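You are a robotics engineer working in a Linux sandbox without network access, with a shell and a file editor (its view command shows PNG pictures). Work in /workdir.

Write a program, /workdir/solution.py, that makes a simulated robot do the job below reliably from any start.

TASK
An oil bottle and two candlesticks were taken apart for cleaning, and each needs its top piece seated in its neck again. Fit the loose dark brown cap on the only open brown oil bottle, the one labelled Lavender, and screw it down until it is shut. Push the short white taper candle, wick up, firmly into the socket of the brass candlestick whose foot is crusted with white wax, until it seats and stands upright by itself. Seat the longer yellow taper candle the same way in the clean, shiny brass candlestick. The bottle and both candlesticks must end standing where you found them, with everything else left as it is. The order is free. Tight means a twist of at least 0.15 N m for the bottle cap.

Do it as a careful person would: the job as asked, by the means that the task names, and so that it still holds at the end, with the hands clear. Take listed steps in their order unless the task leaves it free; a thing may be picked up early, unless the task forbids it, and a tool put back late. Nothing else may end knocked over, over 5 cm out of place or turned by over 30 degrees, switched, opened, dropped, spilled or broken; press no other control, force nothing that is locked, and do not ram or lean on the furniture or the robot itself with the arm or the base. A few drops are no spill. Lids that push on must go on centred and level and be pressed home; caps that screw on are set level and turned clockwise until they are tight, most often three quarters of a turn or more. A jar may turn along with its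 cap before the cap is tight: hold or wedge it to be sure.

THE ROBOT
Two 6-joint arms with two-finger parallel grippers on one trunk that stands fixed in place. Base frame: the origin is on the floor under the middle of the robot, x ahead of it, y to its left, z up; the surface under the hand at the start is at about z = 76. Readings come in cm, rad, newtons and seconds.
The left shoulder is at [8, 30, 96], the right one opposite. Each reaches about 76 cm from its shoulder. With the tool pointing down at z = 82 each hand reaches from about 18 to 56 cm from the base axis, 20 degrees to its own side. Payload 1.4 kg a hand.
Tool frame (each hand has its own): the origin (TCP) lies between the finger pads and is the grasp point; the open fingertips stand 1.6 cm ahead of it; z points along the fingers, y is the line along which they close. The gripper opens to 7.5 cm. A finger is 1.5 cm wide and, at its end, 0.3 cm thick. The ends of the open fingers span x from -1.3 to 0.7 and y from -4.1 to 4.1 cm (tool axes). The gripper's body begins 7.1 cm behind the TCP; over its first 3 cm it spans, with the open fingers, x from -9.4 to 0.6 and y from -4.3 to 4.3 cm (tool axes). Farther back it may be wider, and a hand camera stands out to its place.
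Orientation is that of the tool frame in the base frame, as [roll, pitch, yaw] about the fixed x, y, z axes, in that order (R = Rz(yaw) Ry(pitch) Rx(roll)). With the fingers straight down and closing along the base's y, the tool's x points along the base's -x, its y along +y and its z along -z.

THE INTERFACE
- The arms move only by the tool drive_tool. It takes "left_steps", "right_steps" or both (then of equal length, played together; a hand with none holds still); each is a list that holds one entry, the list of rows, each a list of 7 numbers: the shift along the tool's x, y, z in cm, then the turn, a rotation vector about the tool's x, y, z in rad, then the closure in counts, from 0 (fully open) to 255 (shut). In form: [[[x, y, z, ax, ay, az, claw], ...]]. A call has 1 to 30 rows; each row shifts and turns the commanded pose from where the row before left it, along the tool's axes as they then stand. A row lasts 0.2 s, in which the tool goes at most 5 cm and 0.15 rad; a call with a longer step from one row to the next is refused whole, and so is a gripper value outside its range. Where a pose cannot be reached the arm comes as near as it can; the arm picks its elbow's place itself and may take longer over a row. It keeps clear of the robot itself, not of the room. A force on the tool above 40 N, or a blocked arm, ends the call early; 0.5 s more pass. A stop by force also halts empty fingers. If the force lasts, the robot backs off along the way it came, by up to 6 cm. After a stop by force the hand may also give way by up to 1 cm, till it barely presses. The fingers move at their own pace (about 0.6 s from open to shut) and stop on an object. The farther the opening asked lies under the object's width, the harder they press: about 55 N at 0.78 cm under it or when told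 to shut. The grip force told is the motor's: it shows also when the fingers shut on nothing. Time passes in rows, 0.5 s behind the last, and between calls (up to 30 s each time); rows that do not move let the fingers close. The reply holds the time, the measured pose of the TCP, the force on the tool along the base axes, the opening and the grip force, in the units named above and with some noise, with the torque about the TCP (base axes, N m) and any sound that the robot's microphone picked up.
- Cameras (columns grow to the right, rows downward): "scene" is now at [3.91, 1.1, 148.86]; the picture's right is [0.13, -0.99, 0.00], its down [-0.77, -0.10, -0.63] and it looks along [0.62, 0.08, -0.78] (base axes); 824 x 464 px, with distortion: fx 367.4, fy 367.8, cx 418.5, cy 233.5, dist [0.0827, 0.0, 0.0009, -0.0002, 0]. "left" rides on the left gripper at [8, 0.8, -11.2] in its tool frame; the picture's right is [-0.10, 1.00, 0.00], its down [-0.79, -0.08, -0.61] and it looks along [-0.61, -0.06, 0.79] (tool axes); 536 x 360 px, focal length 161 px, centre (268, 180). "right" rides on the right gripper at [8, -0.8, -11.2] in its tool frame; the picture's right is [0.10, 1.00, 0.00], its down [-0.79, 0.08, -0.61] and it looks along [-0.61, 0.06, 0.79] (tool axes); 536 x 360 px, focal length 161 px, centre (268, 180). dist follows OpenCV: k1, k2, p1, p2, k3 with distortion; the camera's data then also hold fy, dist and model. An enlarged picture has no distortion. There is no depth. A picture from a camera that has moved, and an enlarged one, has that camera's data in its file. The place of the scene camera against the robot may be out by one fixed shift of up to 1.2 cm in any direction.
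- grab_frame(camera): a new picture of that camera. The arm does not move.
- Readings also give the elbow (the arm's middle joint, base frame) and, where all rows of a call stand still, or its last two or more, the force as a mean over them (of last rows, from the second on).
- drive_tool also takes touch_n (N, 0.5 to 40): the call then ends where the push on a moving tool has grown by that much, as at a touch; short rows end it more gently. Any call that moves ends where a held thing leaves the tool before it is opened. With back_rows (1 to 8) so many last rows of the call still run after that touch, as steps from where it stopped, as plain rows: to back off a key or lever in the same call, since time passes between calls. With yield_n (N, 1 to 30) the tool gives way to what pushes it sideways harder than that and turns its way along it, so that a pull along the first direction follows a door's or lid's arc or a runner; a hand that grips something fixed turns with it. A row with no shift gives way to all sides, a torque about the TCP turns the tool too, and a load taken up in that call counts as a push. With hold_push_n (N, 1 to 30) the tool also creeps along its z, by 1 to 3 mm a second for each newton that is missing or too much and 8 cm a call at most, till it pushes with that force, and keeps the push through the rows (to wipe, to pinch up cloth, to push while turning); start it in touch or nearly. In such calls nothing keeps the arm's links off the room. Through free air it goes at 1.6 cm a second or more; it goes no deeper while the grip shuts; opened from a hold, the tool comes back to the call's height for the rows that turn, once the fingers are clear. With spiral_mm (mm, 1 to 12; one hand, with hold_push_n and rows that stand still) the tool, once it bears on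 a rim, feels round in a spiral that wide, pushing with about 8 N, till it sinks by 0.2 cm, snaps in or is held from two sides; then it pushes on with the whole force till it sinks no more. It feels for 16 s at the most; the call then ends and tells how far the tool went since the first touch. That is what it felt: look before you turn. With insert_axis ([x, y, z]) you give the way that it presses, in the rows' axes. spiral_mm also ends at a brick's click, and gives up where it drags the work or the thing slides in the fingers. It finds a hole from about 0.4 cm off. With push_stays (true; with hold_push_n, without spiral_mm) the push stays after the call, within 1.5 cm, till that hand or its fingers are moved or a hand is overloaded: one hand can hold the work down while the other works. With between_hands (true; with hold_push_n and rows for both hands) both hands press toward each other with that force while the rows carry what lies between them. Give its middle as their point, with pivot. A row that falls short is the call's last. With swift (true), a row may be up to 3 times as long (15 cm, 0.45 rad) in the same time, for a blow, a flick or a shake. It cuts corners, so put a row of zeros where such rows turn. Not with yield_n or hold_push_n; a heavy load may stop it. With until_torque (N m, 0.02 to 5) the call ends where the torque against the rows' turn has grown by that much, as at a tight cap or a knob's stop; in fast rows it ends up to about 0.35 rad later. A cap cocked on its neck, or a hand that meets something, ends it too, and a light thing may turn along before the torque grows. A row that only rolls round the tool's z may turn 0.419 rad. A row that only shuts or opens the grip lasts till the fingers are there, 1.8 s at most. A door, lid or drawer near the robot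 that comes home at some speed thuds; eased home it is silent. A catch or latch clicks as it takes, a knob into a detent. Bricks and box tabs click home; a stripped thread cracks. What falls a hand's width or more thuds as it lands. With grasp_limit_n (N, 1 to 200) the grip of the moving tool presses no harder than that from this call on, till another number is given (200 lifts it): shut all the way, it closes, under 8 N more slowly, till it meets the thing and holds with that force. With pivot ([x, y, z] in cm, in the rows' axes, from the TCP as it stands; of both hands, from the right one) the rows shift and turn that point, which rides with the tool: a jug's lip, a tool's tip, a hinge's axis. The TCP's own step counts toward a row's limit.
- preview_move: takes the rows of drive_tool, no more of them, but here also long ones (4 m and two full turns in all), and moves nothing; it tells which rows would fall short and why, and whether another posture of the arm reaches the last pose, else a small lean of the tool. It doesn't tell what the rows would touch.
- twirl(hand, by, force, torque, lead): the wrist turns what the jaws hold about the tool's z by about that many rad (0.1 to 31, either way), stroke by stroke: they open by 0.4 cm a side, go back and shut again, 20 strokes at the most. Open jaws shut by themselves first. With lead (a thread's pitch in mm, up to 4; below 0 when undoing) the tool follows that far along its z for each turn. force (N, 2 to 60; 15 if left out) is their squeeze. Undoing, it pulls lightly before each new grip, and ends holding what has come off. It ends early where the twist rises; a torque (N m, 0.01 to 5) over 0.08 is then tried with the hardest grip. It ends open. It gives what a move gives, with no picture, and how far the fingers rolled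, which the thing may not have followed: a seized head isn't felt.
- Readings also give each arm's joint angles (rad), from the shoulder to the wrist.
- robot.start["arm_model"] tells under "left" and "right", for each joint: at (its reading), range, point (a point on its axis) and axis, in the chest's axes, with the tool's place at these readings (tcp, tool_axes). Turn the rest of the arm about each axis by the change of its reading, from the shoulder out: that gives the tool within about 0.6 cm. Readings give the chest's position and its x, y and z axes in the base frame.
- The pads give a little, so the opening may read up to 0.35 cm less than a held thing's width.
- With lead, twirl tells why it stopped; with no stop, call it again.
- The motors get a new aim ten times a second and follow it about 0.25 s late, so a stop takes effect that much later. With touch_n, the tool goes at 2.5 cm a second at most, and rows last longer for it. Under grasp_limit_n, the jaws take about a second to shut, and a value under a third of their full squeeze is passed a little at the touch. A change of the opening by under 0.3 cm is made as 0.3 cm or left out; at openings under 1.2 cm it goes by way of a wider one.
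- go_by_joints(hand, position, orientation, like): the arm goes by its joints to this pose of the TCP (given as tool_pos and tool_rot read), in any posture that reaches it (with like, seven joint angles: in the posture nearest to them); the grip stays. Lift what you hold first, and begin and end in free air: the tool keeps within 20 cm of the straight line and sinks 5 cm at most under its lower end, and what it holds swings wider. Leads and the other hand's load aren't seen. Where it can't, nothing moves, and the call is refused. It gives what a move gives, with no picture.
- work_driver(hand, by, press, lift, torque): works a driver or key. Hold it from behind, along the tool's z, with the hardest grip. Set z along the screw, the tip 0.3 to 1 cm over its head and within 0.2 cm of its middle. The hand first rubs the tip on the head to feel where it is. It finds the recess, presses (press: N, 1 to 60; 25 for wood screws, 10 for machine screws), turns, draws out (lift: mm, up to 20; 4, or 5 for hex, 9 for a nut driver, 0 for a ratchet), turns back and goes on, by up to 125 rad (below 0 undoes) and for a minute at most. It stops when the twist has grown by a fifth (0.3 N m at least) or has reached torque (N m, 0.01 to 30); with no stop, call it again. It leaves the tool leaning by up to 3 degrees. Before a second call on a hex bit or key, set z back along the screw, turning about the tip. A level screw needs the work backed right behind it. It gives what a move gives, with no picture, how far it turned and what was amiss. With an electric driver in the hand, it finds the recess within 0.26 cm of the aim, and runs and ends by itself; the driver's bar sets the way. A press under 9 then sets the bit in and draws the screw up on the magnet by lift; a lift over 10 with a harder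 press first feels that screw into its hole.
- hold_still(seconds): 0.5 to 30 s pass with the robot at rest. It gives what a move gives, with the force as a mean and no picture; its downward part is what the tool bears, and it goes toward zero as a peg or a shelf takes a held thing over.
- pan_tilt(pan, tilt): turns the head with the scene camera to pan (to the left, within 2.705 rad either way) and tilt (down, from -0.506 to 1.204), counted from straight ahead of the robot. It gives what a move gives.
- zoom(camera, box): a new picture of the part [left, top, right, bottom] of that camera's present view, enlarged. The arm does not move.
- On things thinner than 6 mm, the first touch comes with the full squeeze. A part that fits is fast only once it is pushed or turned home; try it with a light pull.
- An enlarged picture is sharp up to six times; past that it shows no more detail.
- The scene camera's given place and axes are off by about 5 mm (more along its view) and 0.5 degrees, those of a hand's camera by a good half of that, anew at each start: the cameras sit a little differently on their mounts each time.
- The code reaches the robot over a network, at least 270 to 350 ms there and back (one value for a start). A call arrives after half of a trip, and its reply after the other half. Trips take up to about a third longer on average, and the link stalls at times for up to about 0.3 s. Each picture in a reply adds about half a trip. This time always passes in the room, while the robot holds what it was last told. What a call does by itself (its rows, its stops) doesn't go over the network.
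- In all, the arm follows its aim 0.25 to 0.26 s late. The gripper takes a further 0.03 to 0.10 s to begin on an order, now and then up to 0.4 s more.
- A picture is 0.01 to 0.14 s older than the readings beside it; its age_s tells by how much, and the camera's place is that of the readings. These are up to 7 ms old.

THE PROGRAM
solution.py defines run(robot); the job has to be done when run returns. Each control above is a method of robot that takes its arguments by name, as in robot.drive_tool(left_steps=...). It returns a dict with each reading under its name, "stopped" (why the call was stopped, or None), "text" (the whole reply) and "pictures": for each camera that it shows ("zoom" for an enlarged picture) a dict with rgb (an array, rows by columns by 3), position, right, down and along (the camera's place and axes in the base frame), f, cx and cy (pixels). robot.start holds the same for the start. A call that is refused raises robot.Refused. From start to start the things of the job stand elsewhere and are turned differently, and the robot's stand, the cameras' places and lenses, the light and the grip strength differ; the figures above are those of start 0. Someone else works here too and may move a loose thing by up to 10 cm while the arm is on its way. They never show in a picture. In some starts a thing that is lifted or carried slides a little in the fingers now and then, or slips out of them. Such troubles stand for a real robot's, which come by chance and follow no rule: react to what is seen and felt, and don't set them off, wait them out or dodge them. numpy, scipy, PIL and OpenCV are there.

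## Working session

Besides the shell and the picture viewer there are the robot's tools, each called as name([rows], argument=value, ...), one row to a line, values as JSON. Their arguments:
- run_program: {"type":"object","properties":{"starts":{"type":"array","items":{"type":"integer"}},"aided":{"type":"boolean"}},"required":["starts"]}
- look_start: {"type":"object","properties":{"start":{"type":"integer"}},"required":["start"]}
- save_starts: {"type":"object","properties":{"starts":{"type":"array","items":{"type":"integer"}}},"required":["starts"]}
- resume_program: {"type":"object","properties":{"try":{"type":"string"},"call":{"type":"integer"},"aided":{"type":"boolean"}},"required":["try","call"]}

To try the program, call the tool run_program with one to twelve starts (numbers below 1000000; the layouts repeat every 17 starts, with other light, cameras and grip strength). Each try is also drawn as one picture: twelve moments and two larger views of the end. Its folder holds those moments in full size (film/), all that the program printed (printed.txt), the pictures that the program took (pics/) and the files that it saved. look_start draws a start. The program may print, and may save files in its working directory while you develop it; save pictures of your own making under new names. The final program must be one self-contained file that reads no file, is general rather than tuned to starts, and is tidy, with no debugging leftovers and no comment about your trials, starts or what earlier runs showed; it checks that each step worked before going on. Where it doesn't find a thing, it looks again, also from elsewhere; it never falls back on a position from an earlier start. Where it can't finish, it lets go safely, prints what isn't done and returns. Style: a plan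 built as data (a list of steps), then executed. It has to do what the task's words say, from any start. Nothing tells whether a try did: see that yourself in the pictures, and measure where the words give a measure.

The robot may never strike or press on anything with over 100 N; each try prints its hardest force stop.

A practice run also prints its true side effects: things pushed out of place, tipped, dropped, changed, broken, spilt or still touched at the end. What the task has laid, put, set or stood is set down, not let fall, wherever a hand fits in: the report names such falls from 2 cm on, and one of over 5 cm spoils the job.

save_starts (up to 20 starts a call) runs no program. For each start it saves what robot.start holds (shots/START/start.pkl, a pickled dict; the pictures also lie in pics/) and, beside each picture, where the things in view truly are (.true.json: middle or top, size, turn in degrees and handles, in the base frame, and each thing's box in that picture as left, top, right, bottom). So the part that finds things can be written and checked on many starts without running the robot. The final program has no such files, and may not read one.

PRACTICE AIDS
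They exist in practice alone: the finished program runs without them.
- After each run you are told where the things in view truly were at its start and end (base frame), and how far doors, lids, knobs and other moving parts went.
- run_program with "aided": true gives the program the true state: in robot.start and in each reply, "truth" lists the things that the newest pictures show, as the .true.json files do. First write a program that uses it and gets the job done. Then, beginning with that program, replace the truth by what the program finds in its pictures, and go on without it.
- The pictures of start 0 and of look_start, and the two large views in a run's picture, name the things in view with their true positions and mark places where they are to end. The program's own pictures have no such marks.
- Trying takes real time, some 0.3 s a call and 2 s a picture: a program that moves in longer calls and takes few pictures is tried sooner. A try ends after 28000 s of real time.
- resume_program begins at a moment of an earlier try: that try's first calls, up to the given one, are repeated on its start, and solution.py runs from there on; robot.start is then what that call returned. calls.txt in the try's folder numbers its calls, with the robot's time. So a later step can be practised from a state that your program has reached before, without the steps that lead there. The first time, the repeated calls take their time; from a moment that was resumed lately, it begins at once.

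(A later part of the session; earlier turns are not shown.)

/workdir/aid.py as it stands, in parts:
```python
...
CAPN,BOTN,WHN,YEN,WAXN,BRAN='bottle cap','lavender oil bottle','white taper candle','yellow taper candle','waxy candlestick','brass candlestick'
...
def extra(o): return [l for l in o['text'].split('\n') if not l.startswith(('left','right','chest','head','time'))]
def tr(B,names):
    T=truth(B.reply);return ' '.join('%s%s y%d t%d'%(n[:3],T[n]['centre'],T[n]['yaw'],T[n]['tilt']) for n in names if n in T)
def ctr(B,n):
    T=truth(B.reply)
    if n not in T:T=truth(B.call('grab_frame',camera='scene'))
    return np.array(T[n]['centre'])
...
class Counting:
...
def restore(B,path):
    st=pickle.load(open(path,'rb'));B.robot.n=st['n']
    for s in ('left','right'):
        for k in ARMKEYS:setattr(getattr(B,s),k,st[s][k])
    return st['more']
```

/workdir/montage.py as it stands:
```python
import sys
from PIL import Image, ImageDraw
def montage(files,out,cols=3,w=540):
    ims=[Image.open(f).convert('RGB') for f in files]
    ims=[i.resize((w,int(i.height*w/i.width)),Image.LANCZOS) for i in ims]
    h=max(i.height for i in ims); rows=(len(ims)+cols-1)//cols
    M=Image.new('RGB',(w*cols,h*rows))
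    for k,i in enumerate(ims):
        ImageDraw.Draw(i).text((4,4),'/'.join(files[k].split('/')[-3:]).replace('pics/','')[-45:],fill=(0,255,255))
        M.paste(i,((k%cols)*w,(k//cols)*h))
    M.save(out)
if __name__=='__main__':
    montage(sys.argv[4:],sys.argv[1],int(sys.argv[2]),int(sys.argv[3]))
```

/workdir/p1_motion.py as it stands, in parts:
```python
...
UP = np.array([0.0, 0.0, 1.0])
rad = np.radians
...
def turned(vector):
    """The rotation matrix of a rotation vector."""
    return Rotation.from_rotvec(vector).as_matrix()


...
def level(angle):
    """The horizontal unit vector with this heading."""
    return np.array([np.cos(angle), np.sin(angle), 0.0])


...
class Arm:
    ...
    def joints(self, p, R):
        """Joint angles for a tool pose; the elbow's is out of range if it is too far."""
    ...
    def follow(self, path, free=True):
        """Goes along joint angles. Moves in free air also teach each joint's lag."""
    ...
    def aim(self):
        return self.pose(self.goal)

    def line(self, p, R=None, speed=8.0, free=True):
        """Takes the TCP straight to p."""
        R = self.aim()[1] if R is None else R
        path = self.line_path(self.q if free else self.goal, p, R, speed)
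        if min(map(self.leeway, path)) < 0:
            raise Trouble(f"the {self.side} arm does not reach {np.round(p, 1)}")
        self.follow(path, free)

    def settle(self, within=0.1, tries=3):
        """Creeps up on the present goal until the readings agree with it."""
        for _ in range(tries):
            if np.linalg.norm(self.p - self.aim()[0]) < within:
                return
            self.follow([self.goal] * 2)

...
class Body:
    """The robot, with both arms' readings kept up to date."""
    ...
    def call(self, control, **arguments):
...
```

View /workdir/view/m.png

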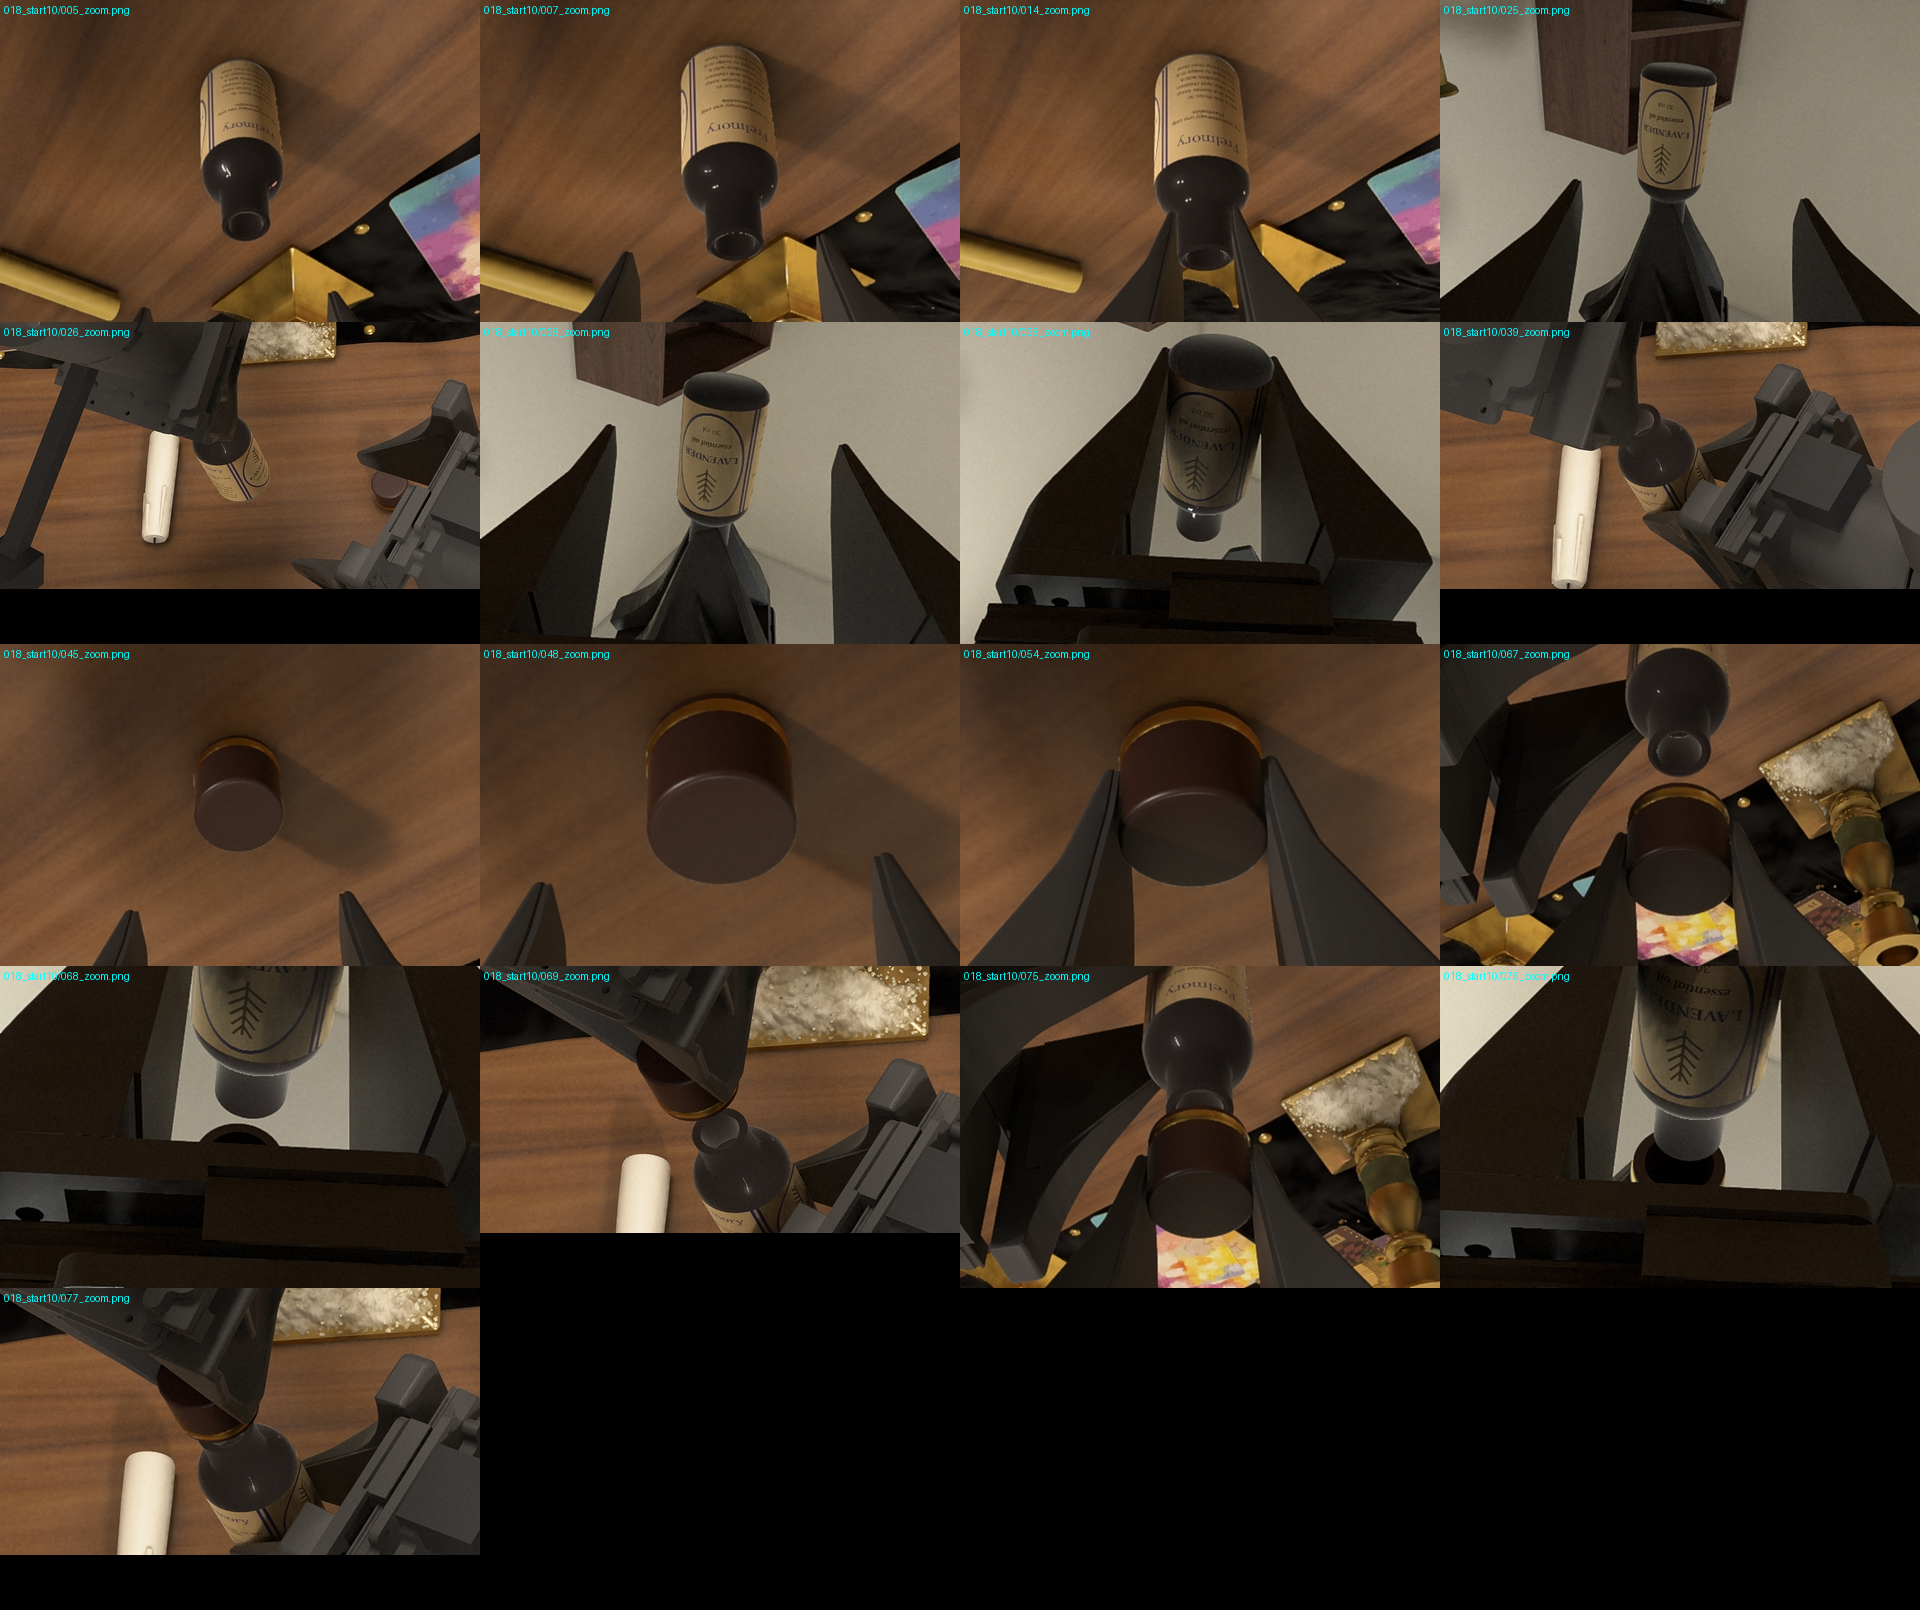

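```bash
cd /workdir && cat > e.py <<'EOF'
def run(robot):
    B=Body(Counting(robot));C,H=B.left,B.right;N=[BOTN,CAPN];restore(B,'/workdir/runs/018_start10/mark_over.pkl')
    B.call('grab_frame',camera='scene')
    rel=lambda:ctr(B,CAPN)-ctr(B,BOTN)
    rep2=lambda t:print(t,'C',C.p,'H',H.p,'rel',rel(),tr(B,N),extra(B.reply) or '')
    rng=np.random.default_rng(1);R0=C.aim()[1]
    def again(off):
        C.line(C.aim()[0]+[0,0,6.-rel()[2]],R0,free=False);H.settle();C.line(C.p+np.r_[off,5.9]-rel(),R0);C.settle()
    for k in range(8):
        off=[.1,.2,.3,.25][k%4]*level(rng.uniform(0,7))[:2]
        again(off);z0=H.p[2];print('\noff',off,rel())
        err=rel()-np.r_[off,5.1]            # what vision would report
        mouth=C.p-[0,0,2.1];arm=C.R.T@(mouth-C.p);rim=mouth-err
        a=-level(rad(-30));th=rad(14)
        def pose(side,up,t):
            R=turned(t*np.cross(UP,a))@R0
            return C.joints(rim+side*a+up*UP-R@arm,R)
        def go(keys,n):
            path=[]
            for (k0,k1),m in zip(zip(keys,keys[1:]),n):
                path+=[pose(*(np.array(k0)+(np.array(k1)-k0)*s)) for s in np.arange(1,m+1)/m]
            C.follow(path,free=False)
        go([(0,.8,0),(.5,.8,th),(.5,-.3,th)],[4,4]);rep2('down')
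        go([(.5,-.3,th),(-.7,-.4,th)],[5]);rep2('slid')
        go([(-.7,-.4,th),(-.7,-.8,-.05)],[7]);rep2('straight')
        go([(-.7,-.8,-.05),(0,-1.,0),(0,-1.5,0)],[3,3]);rep2('in');print('   sunk',z0-H.p[2])
    print(' '*2000)
EOF
cat p1_motion.py aid.py e.py > solution.py
```

```text
(no output)
```

resume_program(try="018_start10", call=64, aided=true)

```text
start 10: the program ran to its end; ended at 224 s after 76 calls; force stops 0; side effects: lavender oil was pushed out of place; lavender oil is still touched; lavender oil/cap is still touched; picture: runs/021_start10/film.png
truly, at the start (base frame, cm): lavender oil bottle middle [42.1, -7.8, 80.0], turned -35.0 degrees; white taper candle middle [40.7, 25.0, 77.0], turned -90.0 degrees; waxy candlestick socket top [56.0, 17.0, 89.6], turned -89.0 degrees; yellow taper candle middle [38.5, -26.0, 77.0], turned -90.0 degrees; brass candlestick socket top [56.0, -18.0, 89.6], turned -97.0 degrees; brass candlestick middle [56.0, -18.0, 83.9], turned -90.0 degrees; waxy candlestick middle [56.0, 17.0, 83.9], turned -90.0 degrees; bottle cap middle [39.0, 8.0, 77.1], turned -90.0 degrees; shelter card middle [61.4, 41.1, 76.2], its own corners [[54.0, 45.5, 76.1], [54.6, 35.8, 76.1], [68.8, 36.7, 76.1], [68.2, 46.4, 76.1]], 100% lying open; purple stone middle [62.5, 41.0, 77.0], turned 145.0 degrees; trust card middle [62.0, -42.6, 76.9], its own corners [[54.8, -37.9, 76.8], [55.0, -47.5, 76.8], [69.2, -47.3, 76.9], [69.0, -37.6, 76.9]], 100% lying open; renewal card middle [61.9, 54.9, 76.2], its own corners [[55.2, 60.3, 76.1], [54.5, 50.6, 76.1], [68.6, 49.5, 76.1], [69.4, 59.2, 76.1]], 100% lying open; marbled begin card middle [61.4, -4.1, 76.1], its own corners [[55.5, 2.1, 76.0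], [53.4, -7.4, 76.0], [67.3, -10.4, 76.0], [69.3, -0.9, 76.1]], 100% lying open; pink stone middle [63.0, 55.0, 77.0], turned -74.0 degrees; marbled listen card middle [62.5, -56.5, 76.1], its own corners [[54.9, -52.4, 76.0], [55.9, -62.1, 76.0], [70.1, -60.6, 76.0], [69.1, -50.9, 76.0]], 100% lying open; lighter trigger middle [75.4, -38.4, 76.9], slid to -0.0 (shut 0.0, open 0.9)
truly, at the end (base frame, cm): lavender oil bottle middle [35.8, 16.1, 90.5], turned -15.0 degrees; white taper candle middle [40.7, 25.0, 77.0], turned -90.0 degrees; waxy candlestick socket top [56.0, 17.0, 89.6], turned -89.0 degrees; yellow taper candle middle [38.5, -26.0, 77.0], turned -90.0 degrees; brass candlestick socket top [56.0, -18.0, 89.6], turned -97.0 degrees; bottle cap middle [35.7, 16.2, 94.4], turned -86.0 degrees; waxy candlestick middle [56.0, 17.0, 83.9], turned -90.0 degrees; marbled begin card middle [61.4, -4.1, 76.1], its own corners [[55.5, 2.1, 76.0], [53.4, -7.4, 76.0], [67.3, -10.4, 76.0], [69.3, -0.9, 76.1]], 100% lying open; marbled breathe card middle [64.4, -2.7, 76.0], its own corners [[56.7, 1.1, 76.0], [58.1, -8.5, 76.0], [72.1, -6.5, 76.0], [70.7, 3.1, 76.0]], 100% lying open; rain card middle [61.5, 40.9, 76.1], its own corners [[54.1, 45.3, 76.1], [54.7, 35.6, 76.1], [68.9, 36.6, 76.1], [68.2, 46.3, 76.1]], 100% lying open; roots card middle [61.4, 41.0, 76.0], its own corners [[53.9, 45.3, 76.0], [54.7, 35.6, 76.0], [68.9, 36.7, 76.0], [68.1, 46.4, 76.0]], 100% lying open; shelter card middle [61.4, 41.1, 76.2], its own corners [[54.0, 45.5, 76.1], [54.6, 35.8, 76.1], [68.8, 36.7, 76.1], [68.2, 46.4, 76.1]], 100% lying open; purple stone middle [62.5, 41.0, 77.0], turned 145.0 degrees; brass candlestick middle [56.0, -18.0, 83.9], turned -90.0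 degrees; hive card middle [74.6, 8.1, 76.8], its own corners [[66.4, 10.7, 77.1], [69.2, 1.5, 76.3], [82.8, 5.6, 76.4], [80.0, 14.8, 77.1]], 100% lying open; summit card middle [75.9, 7.3, 76.6], its own corners [[69.9, 13.5, 77.2], [72.3, -0.5, 76.1], [81.9, 1.2, 76.1], [79.4, 15.2, 77.1]], 100% lying open
truly, parts that move: lighter trigger slides from 0 (shut) to 9 (open) mm: -0 at the start, -0 to -0 on the way, -0 at the end
-0.9  0.4  5. ] lav[35.7, 16.2, 90.7] y-15 t1 bot[34.8, 16.6, 95.7] y-87 t15 
slid C [35.46 16.46 96.3 ] H [35.5  15.67 87.91] rel [-0.3  0.2  4.9] lav[35.9, 16.1, 90.5] y-15 t1 bot[35.6, 16.3, 95.4] y-87 t14 
straight C [35.98 16.24 96.04] H [35.51 15.68 87.91] rel [0.  0.  4.5] lav[35.9, 16.1, 90.5] y-15 t1 bot[35.9, 16.1, 95.0] y-86 t2 
in C [35.75 16.47 95.4 ] H [35.45 15.72 87.96] rel [-0.1  0.1  3.9] lav[35.8, 16.1, 90.5] y-15 t1 bot[35.7, 16.2, 94.4] y-86 t1 
   sunk 0.18000000000000682
```

```bash
cd /workdir && cut -c1-170 runs/021_start10/printed.txt | head -60
```

```text
off [-0.09 -0.04] [-0.1  0.1  5.8]
down C [34.82 16.83 96.32] H [35.33 15.69 88.  ] rel [-0.7  0.4  5. ] lav[35.6, 16.1, 90.5] y-12 t0 bot[34.9, 16.5, 95.5] y-87 t14 
slid C [35.59 16.31 96.27] H [35.55 15.55 88.03] rel [-0.2  0.2  4.9] lav[35.9, 15.9, 90.5] y-13 t0 bot[35.7, 16.1, 95.4] y-87 t14 
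straight C [36.01 15.98 95.94] H [35.56 15.55 88.05] rel [0.1 0.  4.4] lav[35.9, 15.9, 90.5] y-13 t0 bot[36.0, 15.9, 94.9] y-86 t3 
in C [35.81 16.16 95.27] H [35.46 15.58 87.89] rel [0.  0.  3.9] lav[35.8, 16.0, 90.4] y-13 t0 bot[35.8, 16.0, 94.3] y-86 t1 
   sunk 0.23000000000000398

off [0.19 0.07] [0.3 0.  5.9]
down C [35.01 16.9  96.55] H [35.24 15.7  88.09] rel [-0.5  0.5  5. ] lav[35.6, 16.1, 90.7] y-13 t1 bot[35.1, 16.6, 95.7] y-87 t14 
slid C [35.62 16.48 96.19] H [35.41 15.53 87.8 ] rel [-0.2  0.3  5. ] lav[35.9, 15.9, 90.3] y-14 t1 bot[35.7, 16.2, 95.3] y-87 t13 
straight C [36.07 16.17 95.99] H [35.41 15.53 87.79] rel [0.1 0.1 4.7] lav[35.9, 15.9, 90.3] y-14 t1 bot[36.0, 16.0, 95.0] y-86 t3 
in C [35.9  16.28 95.28] H [35.38 15.56 87.83] rel [0.  0.1 3.9] lav[35.8, 15.9, 90.4] y-14 t1 bot[35.8, 16.0, 94.3] y-86 t1 
   sunk 0.29000000000000625

off [0.16 0.25] [0.2 0.3 6. ]
down C [35.11 17.01 96.56] H [35.35 15.61 88.07] rel [-0.6  0.7  5.1] lav[35.8, 16.0, 90.6] y-14 t1 bot[35.2, 16.7, 95.7] y-87 t14 
slid C [35.71 16.6  96.26] H [35.46 15.4  87.64] rel [-0.2  0.5  5.2] lav[36.0, 15.8, 90.2] y-15 t2 bot[35.8, 16.3, 95.4] y-87 t13 
straight C [36.86 16.15 96.23] H [35.41 15.42 87.52] rel [0.9 0.1 5.1] lav[35.9, 15.9, 90.1] y-15 t3 bot[36.8, 16.0, 95.2] y-86 t2 
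in C [36.44 16.46 95.64] H [35.2  15.34 86.97] rel [0.7 0.3 5.1] lav[35.7, 15.9, 89.5] y-14 t4 bot[36.4, 16.2, 94.6] y-86 t1 
   sunk 1.1500000000000057

off [0.23 0.09] [0.3 0.2 5.9]
down C [35.13 16.78 96.01] H [35.39 15.54 87.77] rel [-0.5  0.4  5. ] lav[35.7, 16.1, 90.2] y-14 t2 bot[35.2, 16.5, 95.2] y-87 t14 
slid C [35.7  16.37 95.66] H [35.55 15.45 87.76] rel [-0.2  0.2  4.6] lav[36.0, 15.9, 90.2] y-14 t2 bot[35.8, 16.1, 94.8] y-87 t14 
straight C [36.17 16.06 95.54] H [35.57 15.44 87.81] rel [0.1 0.1 4.2] lav[36.0, 15.9, 90.3] y-14 t2 bot[36.1, 16.0, 94.5] y-86 t3 
in C [35.9  16.1  94.91] H [35.47 15.39 87.56] rel [0.  0.1 3.9] lav[35.9, 15.8, 90.0] y-14 t1 bot[35.9, 15.9, 93.9] y-86 t1 
   sunk 0.18999999999999773

off [-0.06  0.08] [0.  0.2 5.9]
down C [34.68 16.88 95.79] H [35.24 15.55 87.54] rel [-0.9  0.6  5. ] lav[35.7, 16.0, 90.0] y-14 t2 bot[34.8, 16.6, 95.0] y-87 t14 
slid C [35.42 16.41 95.76] H [35.29 15.51 87.53] rel [-0.1  0.2  4.9] lav[35.7, 16.0, 90.0] y-15 t2 bot[35.6, 16.2, 94.9] y-86 t14 
straight C [35.94 16.14 95.63] H [35.29 15.5  87.54] rel [0.2 0.  4.6] lav[35.7, 16.0, 90.0] y-15 t2 bot[35.9, 16.0, 94.6] y-86 t3 
in C [35.63 16.21 94.93] H [35.24 15.53 87.55] rel [0.  0.1 3.9] lav[35.6, 15.9, 90.0] y-14 t1 bot[35.6, 16.0, 93.9] y-86 t1 
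   sunk 0.269999999999996

off [-0.2   0.04] [-0.2  0.   6. ]
down C [34.53 16.97 96.61] H [35.31 15.71 88.2 ] rel [-1.   0.6  5.1] lav[35.7, 16.1, 90.7] y-15 t1 bot[34.7, 16.7, 95.8] y-87 t14 
slid C [35.39 16.49 96.52] H [35.53 15.56 88.13] rel [-0.4  0.2  4.9] lav[35.9, 16.0, 90.7] y-16 t1 bot[35.5, 16.2, 95.6] y-87 t14 
straight C [36.01 16.01 96.13] H [35.52 15.55 88.11] rel [ 0.  -0.1  4.4] lav[35.9, 16.0, 90.7] y-16 t1 bot[35.9, 15.9, 95.1] y-86 t3 
in C [35.67 16.34 95.57] H [35.35 15.66 88.14] rel [-0.1  0.   3.9] lav[35.7, 16.1, 90.7] y-15 t1 bot[35.6, 16.1, 94.6] y-86 t1 
   sunk 0.0799999999999983

off [ 0.26 -0.14] [0.3 0.  5.9]
down C [34.84 16.84 96.44] H [35.34 15.67 87.98] rel [-0.5  0.3  5.1] lav[35.5, 16.2, 90.5] y-15 t2 bot[35.0, 16.5, 95.6] y-87 t15 
slid C [35.41 16.48 96.13] H [35.44 15.62 87.91] rel [-0.2  0.2  4.8] lav[35.8, 16.1, 90.4] y-15 t2 bot[35.6, 16.3, 95.2] y-87 t14 
straight C [35.95 16.22 96.04] H [35.45 15.62 87.91] rel [0.1 0.  4.6] lav[35.8, 16.1, 90.4] y-15 t2 bot[35.9, 16.1, 95.0] y-86 t3 
in C [35.79 16.37 95.44] H [35.45 15.63 87.91] rel [0.  0.1 4. ] lav[35.8, 16.1, 90.4] y-15 t2 bot[35.8, 16.2, 94.4] y-86 t1 
   sunk 0.18000000000000682

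off [-0.24  0.07] [-0.3  0.   6. ]
down C [34.69 16.91 96.53] H [35.41 15.74 88.1 ] rel [-0.9  0.4  5. ] lav[35.7, 16.2, 90.7] y-15 t1 bot[34.8, 16.6, 95.7] y-87 t15 
slid C [35.46 16.46 96.3 ] H [35.5  15.67 87.91] rel [-0.3  0.2  4.9] lav[35.9, 16.1, 90.5] y-15 t1 bot[35.6, 16.3, 95.4] y-87 t14 
straight C [35.98 16.24 96.04] H [35.51 15.68 87.91] rel [0.  0.  4.5] lav[35.9, 16.1, 90.5] y-15 t1 bot[35.9, 16.1, 95.0] y-86 t2 
in C [35.75 16.47 95.4 ] H [35.45 15.72 87.96] rel [-0.1  0.1  3.9] lav[35.8, 16.1, 90.5] y-15 t1 bot[35.7, 16.2, 94.4] y-86 t1 
   sunk 0.18000000000000682
                                                                                                                                                                          
```

```bash
cd /workdir
for d in 002_start0 009_start0 011_start0 013_start0 014_start0; do ls runs/$d/pics | grep png | tr '\n' ' '; echo; done; python3 montage.py view/m.png 4 480 $(ls runs/002_start0/pics/*zoom*.png | head -8) $(ls runs/011_start0/pics/*zoom*.png | head -8)
```

```text
000_left.png 000_right.png 000_scene.png 001_zoom.png 002_zoom.png 003_zoom.png 004_zoom.png 005_zoom.png 006_zoom.png 007_zoom.png 008_zoom.png 009_zoom.png 
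000_left.png 000_right.png 000_scene.png 013_left.png 015_zoom.png 019_zoom.png 027_left.png 031_left.png 045_zoom.png 053_zoom.png 
000_left.png 000_right.png 000_scene.png 013_left.png 015_zoom.png 019_zoom.png 027_left.png 031_left.png 035_left.png 
043_left.png 058_scene.png 059_zoom.png 
100_left.png 103_left.png 105_scene.png 107_zoom.png 108_zoom.png 
```

View /workdir/view/m.png

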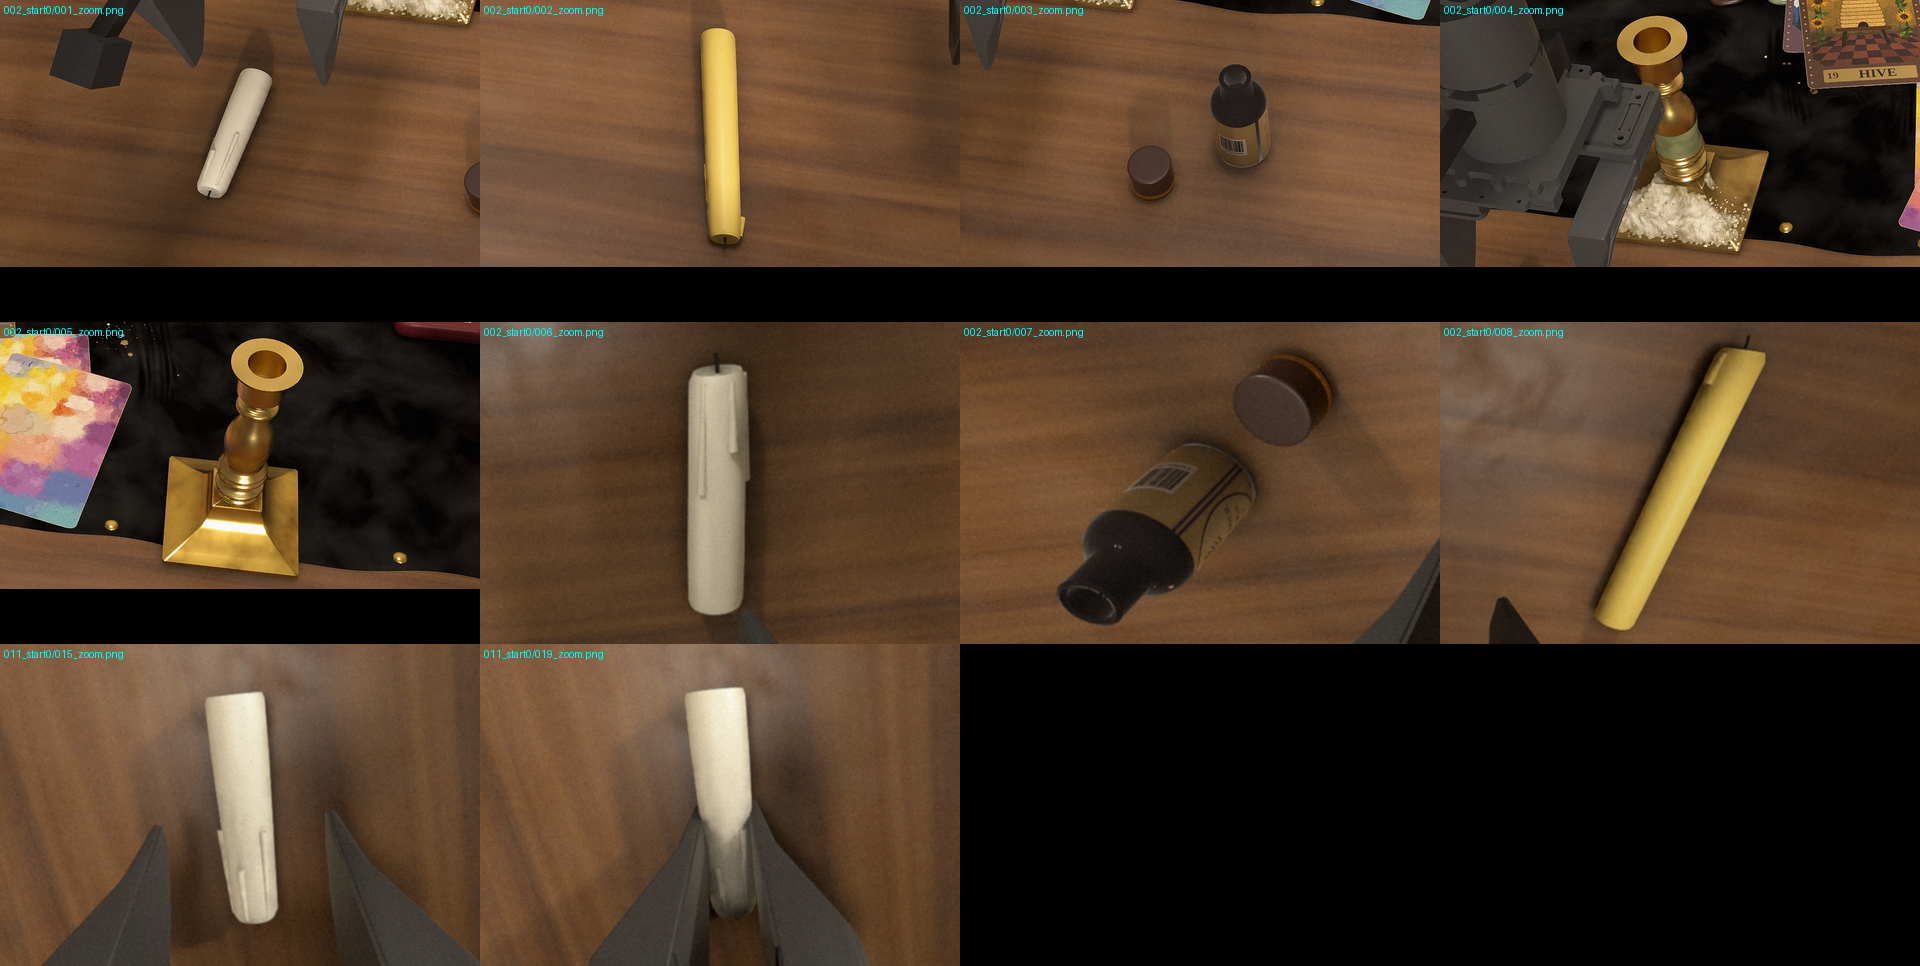

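```bash
cd /workdir && cat shots/0/pics/000_scene.json; echo; cat runs/018_start10/pics/005_zoom.json; echo; cat > /tmp/col.py <<'EOF'
import json,cv2,numpy as np
np.set_printoptions(precision=2,suppress=True,linewidth=200)
def proj(c,P):
    q=(np.asarray(P,float)-c['position'])@np.c_[c['right'],c['down'],c['along']];u=q[...,:2]/q[...,2:]
    if 'dist' in c:u=u*(1+c['dist'][0]*(u**2).sum(-1,keepdims=True))
    return u*c['f']+[c['cx'],c['cy']]
for s in range(17):
    c=json.load(open(f'shots/{s}/pics/000_scene.json'));im=cv2.imread(f'shots/{s}/pics/000_scene.png')[...,::-1].astype(float)
    T={t['name']:t for t in json.load(open(f'shots/{s}/pics/000_scene.true.json'))['things']}
    X,Y=np.meshgrid(np.arange(38,49,.5),np.arange(-15,15,.5));u=proj(c,np.stack([X,Y,X*0+76],-1)).reshape(-1,2).round().astype(int)
    wood=np.median(im[u[:,1],u[:,0]],0);o=f'{s} wood {wood}'
    for n in ('white taper candle','yellow taper candle'):
        if n in T:
            u=proj(c,T[n]['centre']).round().astype(int);p=im[u[1]-5:u[1]+6,u[0]-7:u[0]+8].reshape(-1,3);p=p[np.argsort(p.sum(1))[-25:]];o+=f' {n[:3]} {np.median(p,0)} {np.median(p,0)/wood}'
    print(o, c['f'], np.round(c['position'],1))
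EOF
python3 /tmp/col.py; python3 montage.py view/m.png 3 640 shots/{1,2,3,5,6,8,9,12,16}/pics/000_scene.png
```

```text
{"position": [3.91, 1.1, 148.86], "right": [0.1291, -0.9916, 0.0], "down": [-0.7714, -0.1005, -0.6284], "along": [0.6231, 0.0811, -0.7779], "f": 367.4, "cx": 418.5, "cy": 233.5, "fy": 367.8, "dist": [0.0827, 0.0, 0.0009, -0.0002, 0], "model": "radial", "age_s": 0.027}
{"position": [32.99, 2.7, 97.15], "right": [0.7802, 0.6242, 0.0397], "down": [0.2566, -0.3773, 0.8898], "along": [0.5704, -0.6841, -0.4546], "f": 522.5, "cx": 270.3, "cy": 408.3, "age_s": 0.025}
0 wood [133.  93.  63.] whi [212. 194. 167.] [1.59 2.09 2.65] yel [244. 213. 117.] [1.83 2.29 1.86] 367.4 [  3.9   1.1 148.9]
1 wood [139.  98.  70.] whi [252. 232. 208.] [1.81 2.37 2.97] yel [238. 197. 103.] [1.71 2.01 1.47] 291.4 [  4.6   0.2 149.8]
2 wood [130.  94.  64.] whi [200. 189. 163.] [1.54 2.01 2.55] yel [223. 191.  97.] [1.72 2.03 1.52] 341.7 [  4.2  -1.6 149.4]
3 wood [151. 108.  72.] whi [255. 248. 214.] [1.69 2.3  2.97] yel [255. 236. 121.] [1.69 2.19 1.68] 307.6 [  2.5   1.  147.4]
4 wood [122.  86.  58.] whi [208. 192. 165.] [1.7  2.23 2.84] yel [221. 185.  94.] [1.81 2.15 1.62] 291.4 [  4.3   0.6 149.3]
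5 wood [117.  83.  57.] whi [227. 215. 191.] [1.94 2.59 3.35] yel [171. 142.  71.] [1.46 1.71 1.25] 304.3 [  2.8   2.1 147.9]
6 wood [131.  94.  66.] whi [247. 235. 209.] [1.89 2.5  3.17] yel [175. 145.  73.] [1.34 1.54 1.11] 302.0 [  3.8  -1.2 148.8]
7 wood [130.  89.  62.] whi [242. 223. 198.] [1.86 2.51 3.19] yel [216. 175.  91.] [1.66 1.97 1.47] 347.6 [  4.    0.6 149. ]
8 wood [130.  92.  62.] whi [227. 212. 184.] [1.75 2.3  2.97] yel [238. 203. 105.] [1.83 2.21 1.69] 285.9 [  2.9   0.1 147.7]
9 wood [141.  98.  65.] whi [240. 221. 189.] [1.7  2.26 2.91] yel [249. 211. 108.] [1.77 2.15 1.66] 325.4 [  2.8   1.8 147.8]
10 wood [128.  89.  60.] whi [245. 233. 209.] [1.91 2.62 3.48] yel [198. 163.  82.] [1.55 1.83 1.37] 344.5 [  2.6  -0.7 147.5]
11 wood [132.  94.  66.] whi [255. 241. 212.] [1.93 2.56 3.21] yel [185. 154.  76.] [1.4  1.64 1.15] 264.0 [  4.   -0.8 148.9]
12 wood [129.  90.  62.] whi [200. 181. 158.] [1.55 2.01 2.55] yel [246. 207. 107.] [1.91 2.3  1.73] 285.8 [  2.9  -1.8 147.9]
13 wood [141.  98.  68.] whi [221. 202. 176.] [1.57 2.06 2.59] yel [245. 203. 105.] [1.74 2.07 1.54] 346.5 [  3.6   0.6 148.5]
14 wood [141.  97.  66.] whi [255. 241. 210.] [1.81 2.48 3.18] yel [210. 171.  85.] [1.49 1.76 1.29] 266.4 [  3.   -2.2 148. ]
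15 wood [142.  93.  61.] whi [255. 228. 193.] [1.8  2.45 3.16] yel [203. 157.  75.] [1.43 1.69 1.23] 276.5 [  4.6   0.1 149.8]
16 wood [142.  98.  65.] whi [220. 199. 168.] [1.55 2.03 2.58] yel [254. 225. 125.] [1.79 2.3  1.92] 325.9 [  2.3   3.6 147.9]
```

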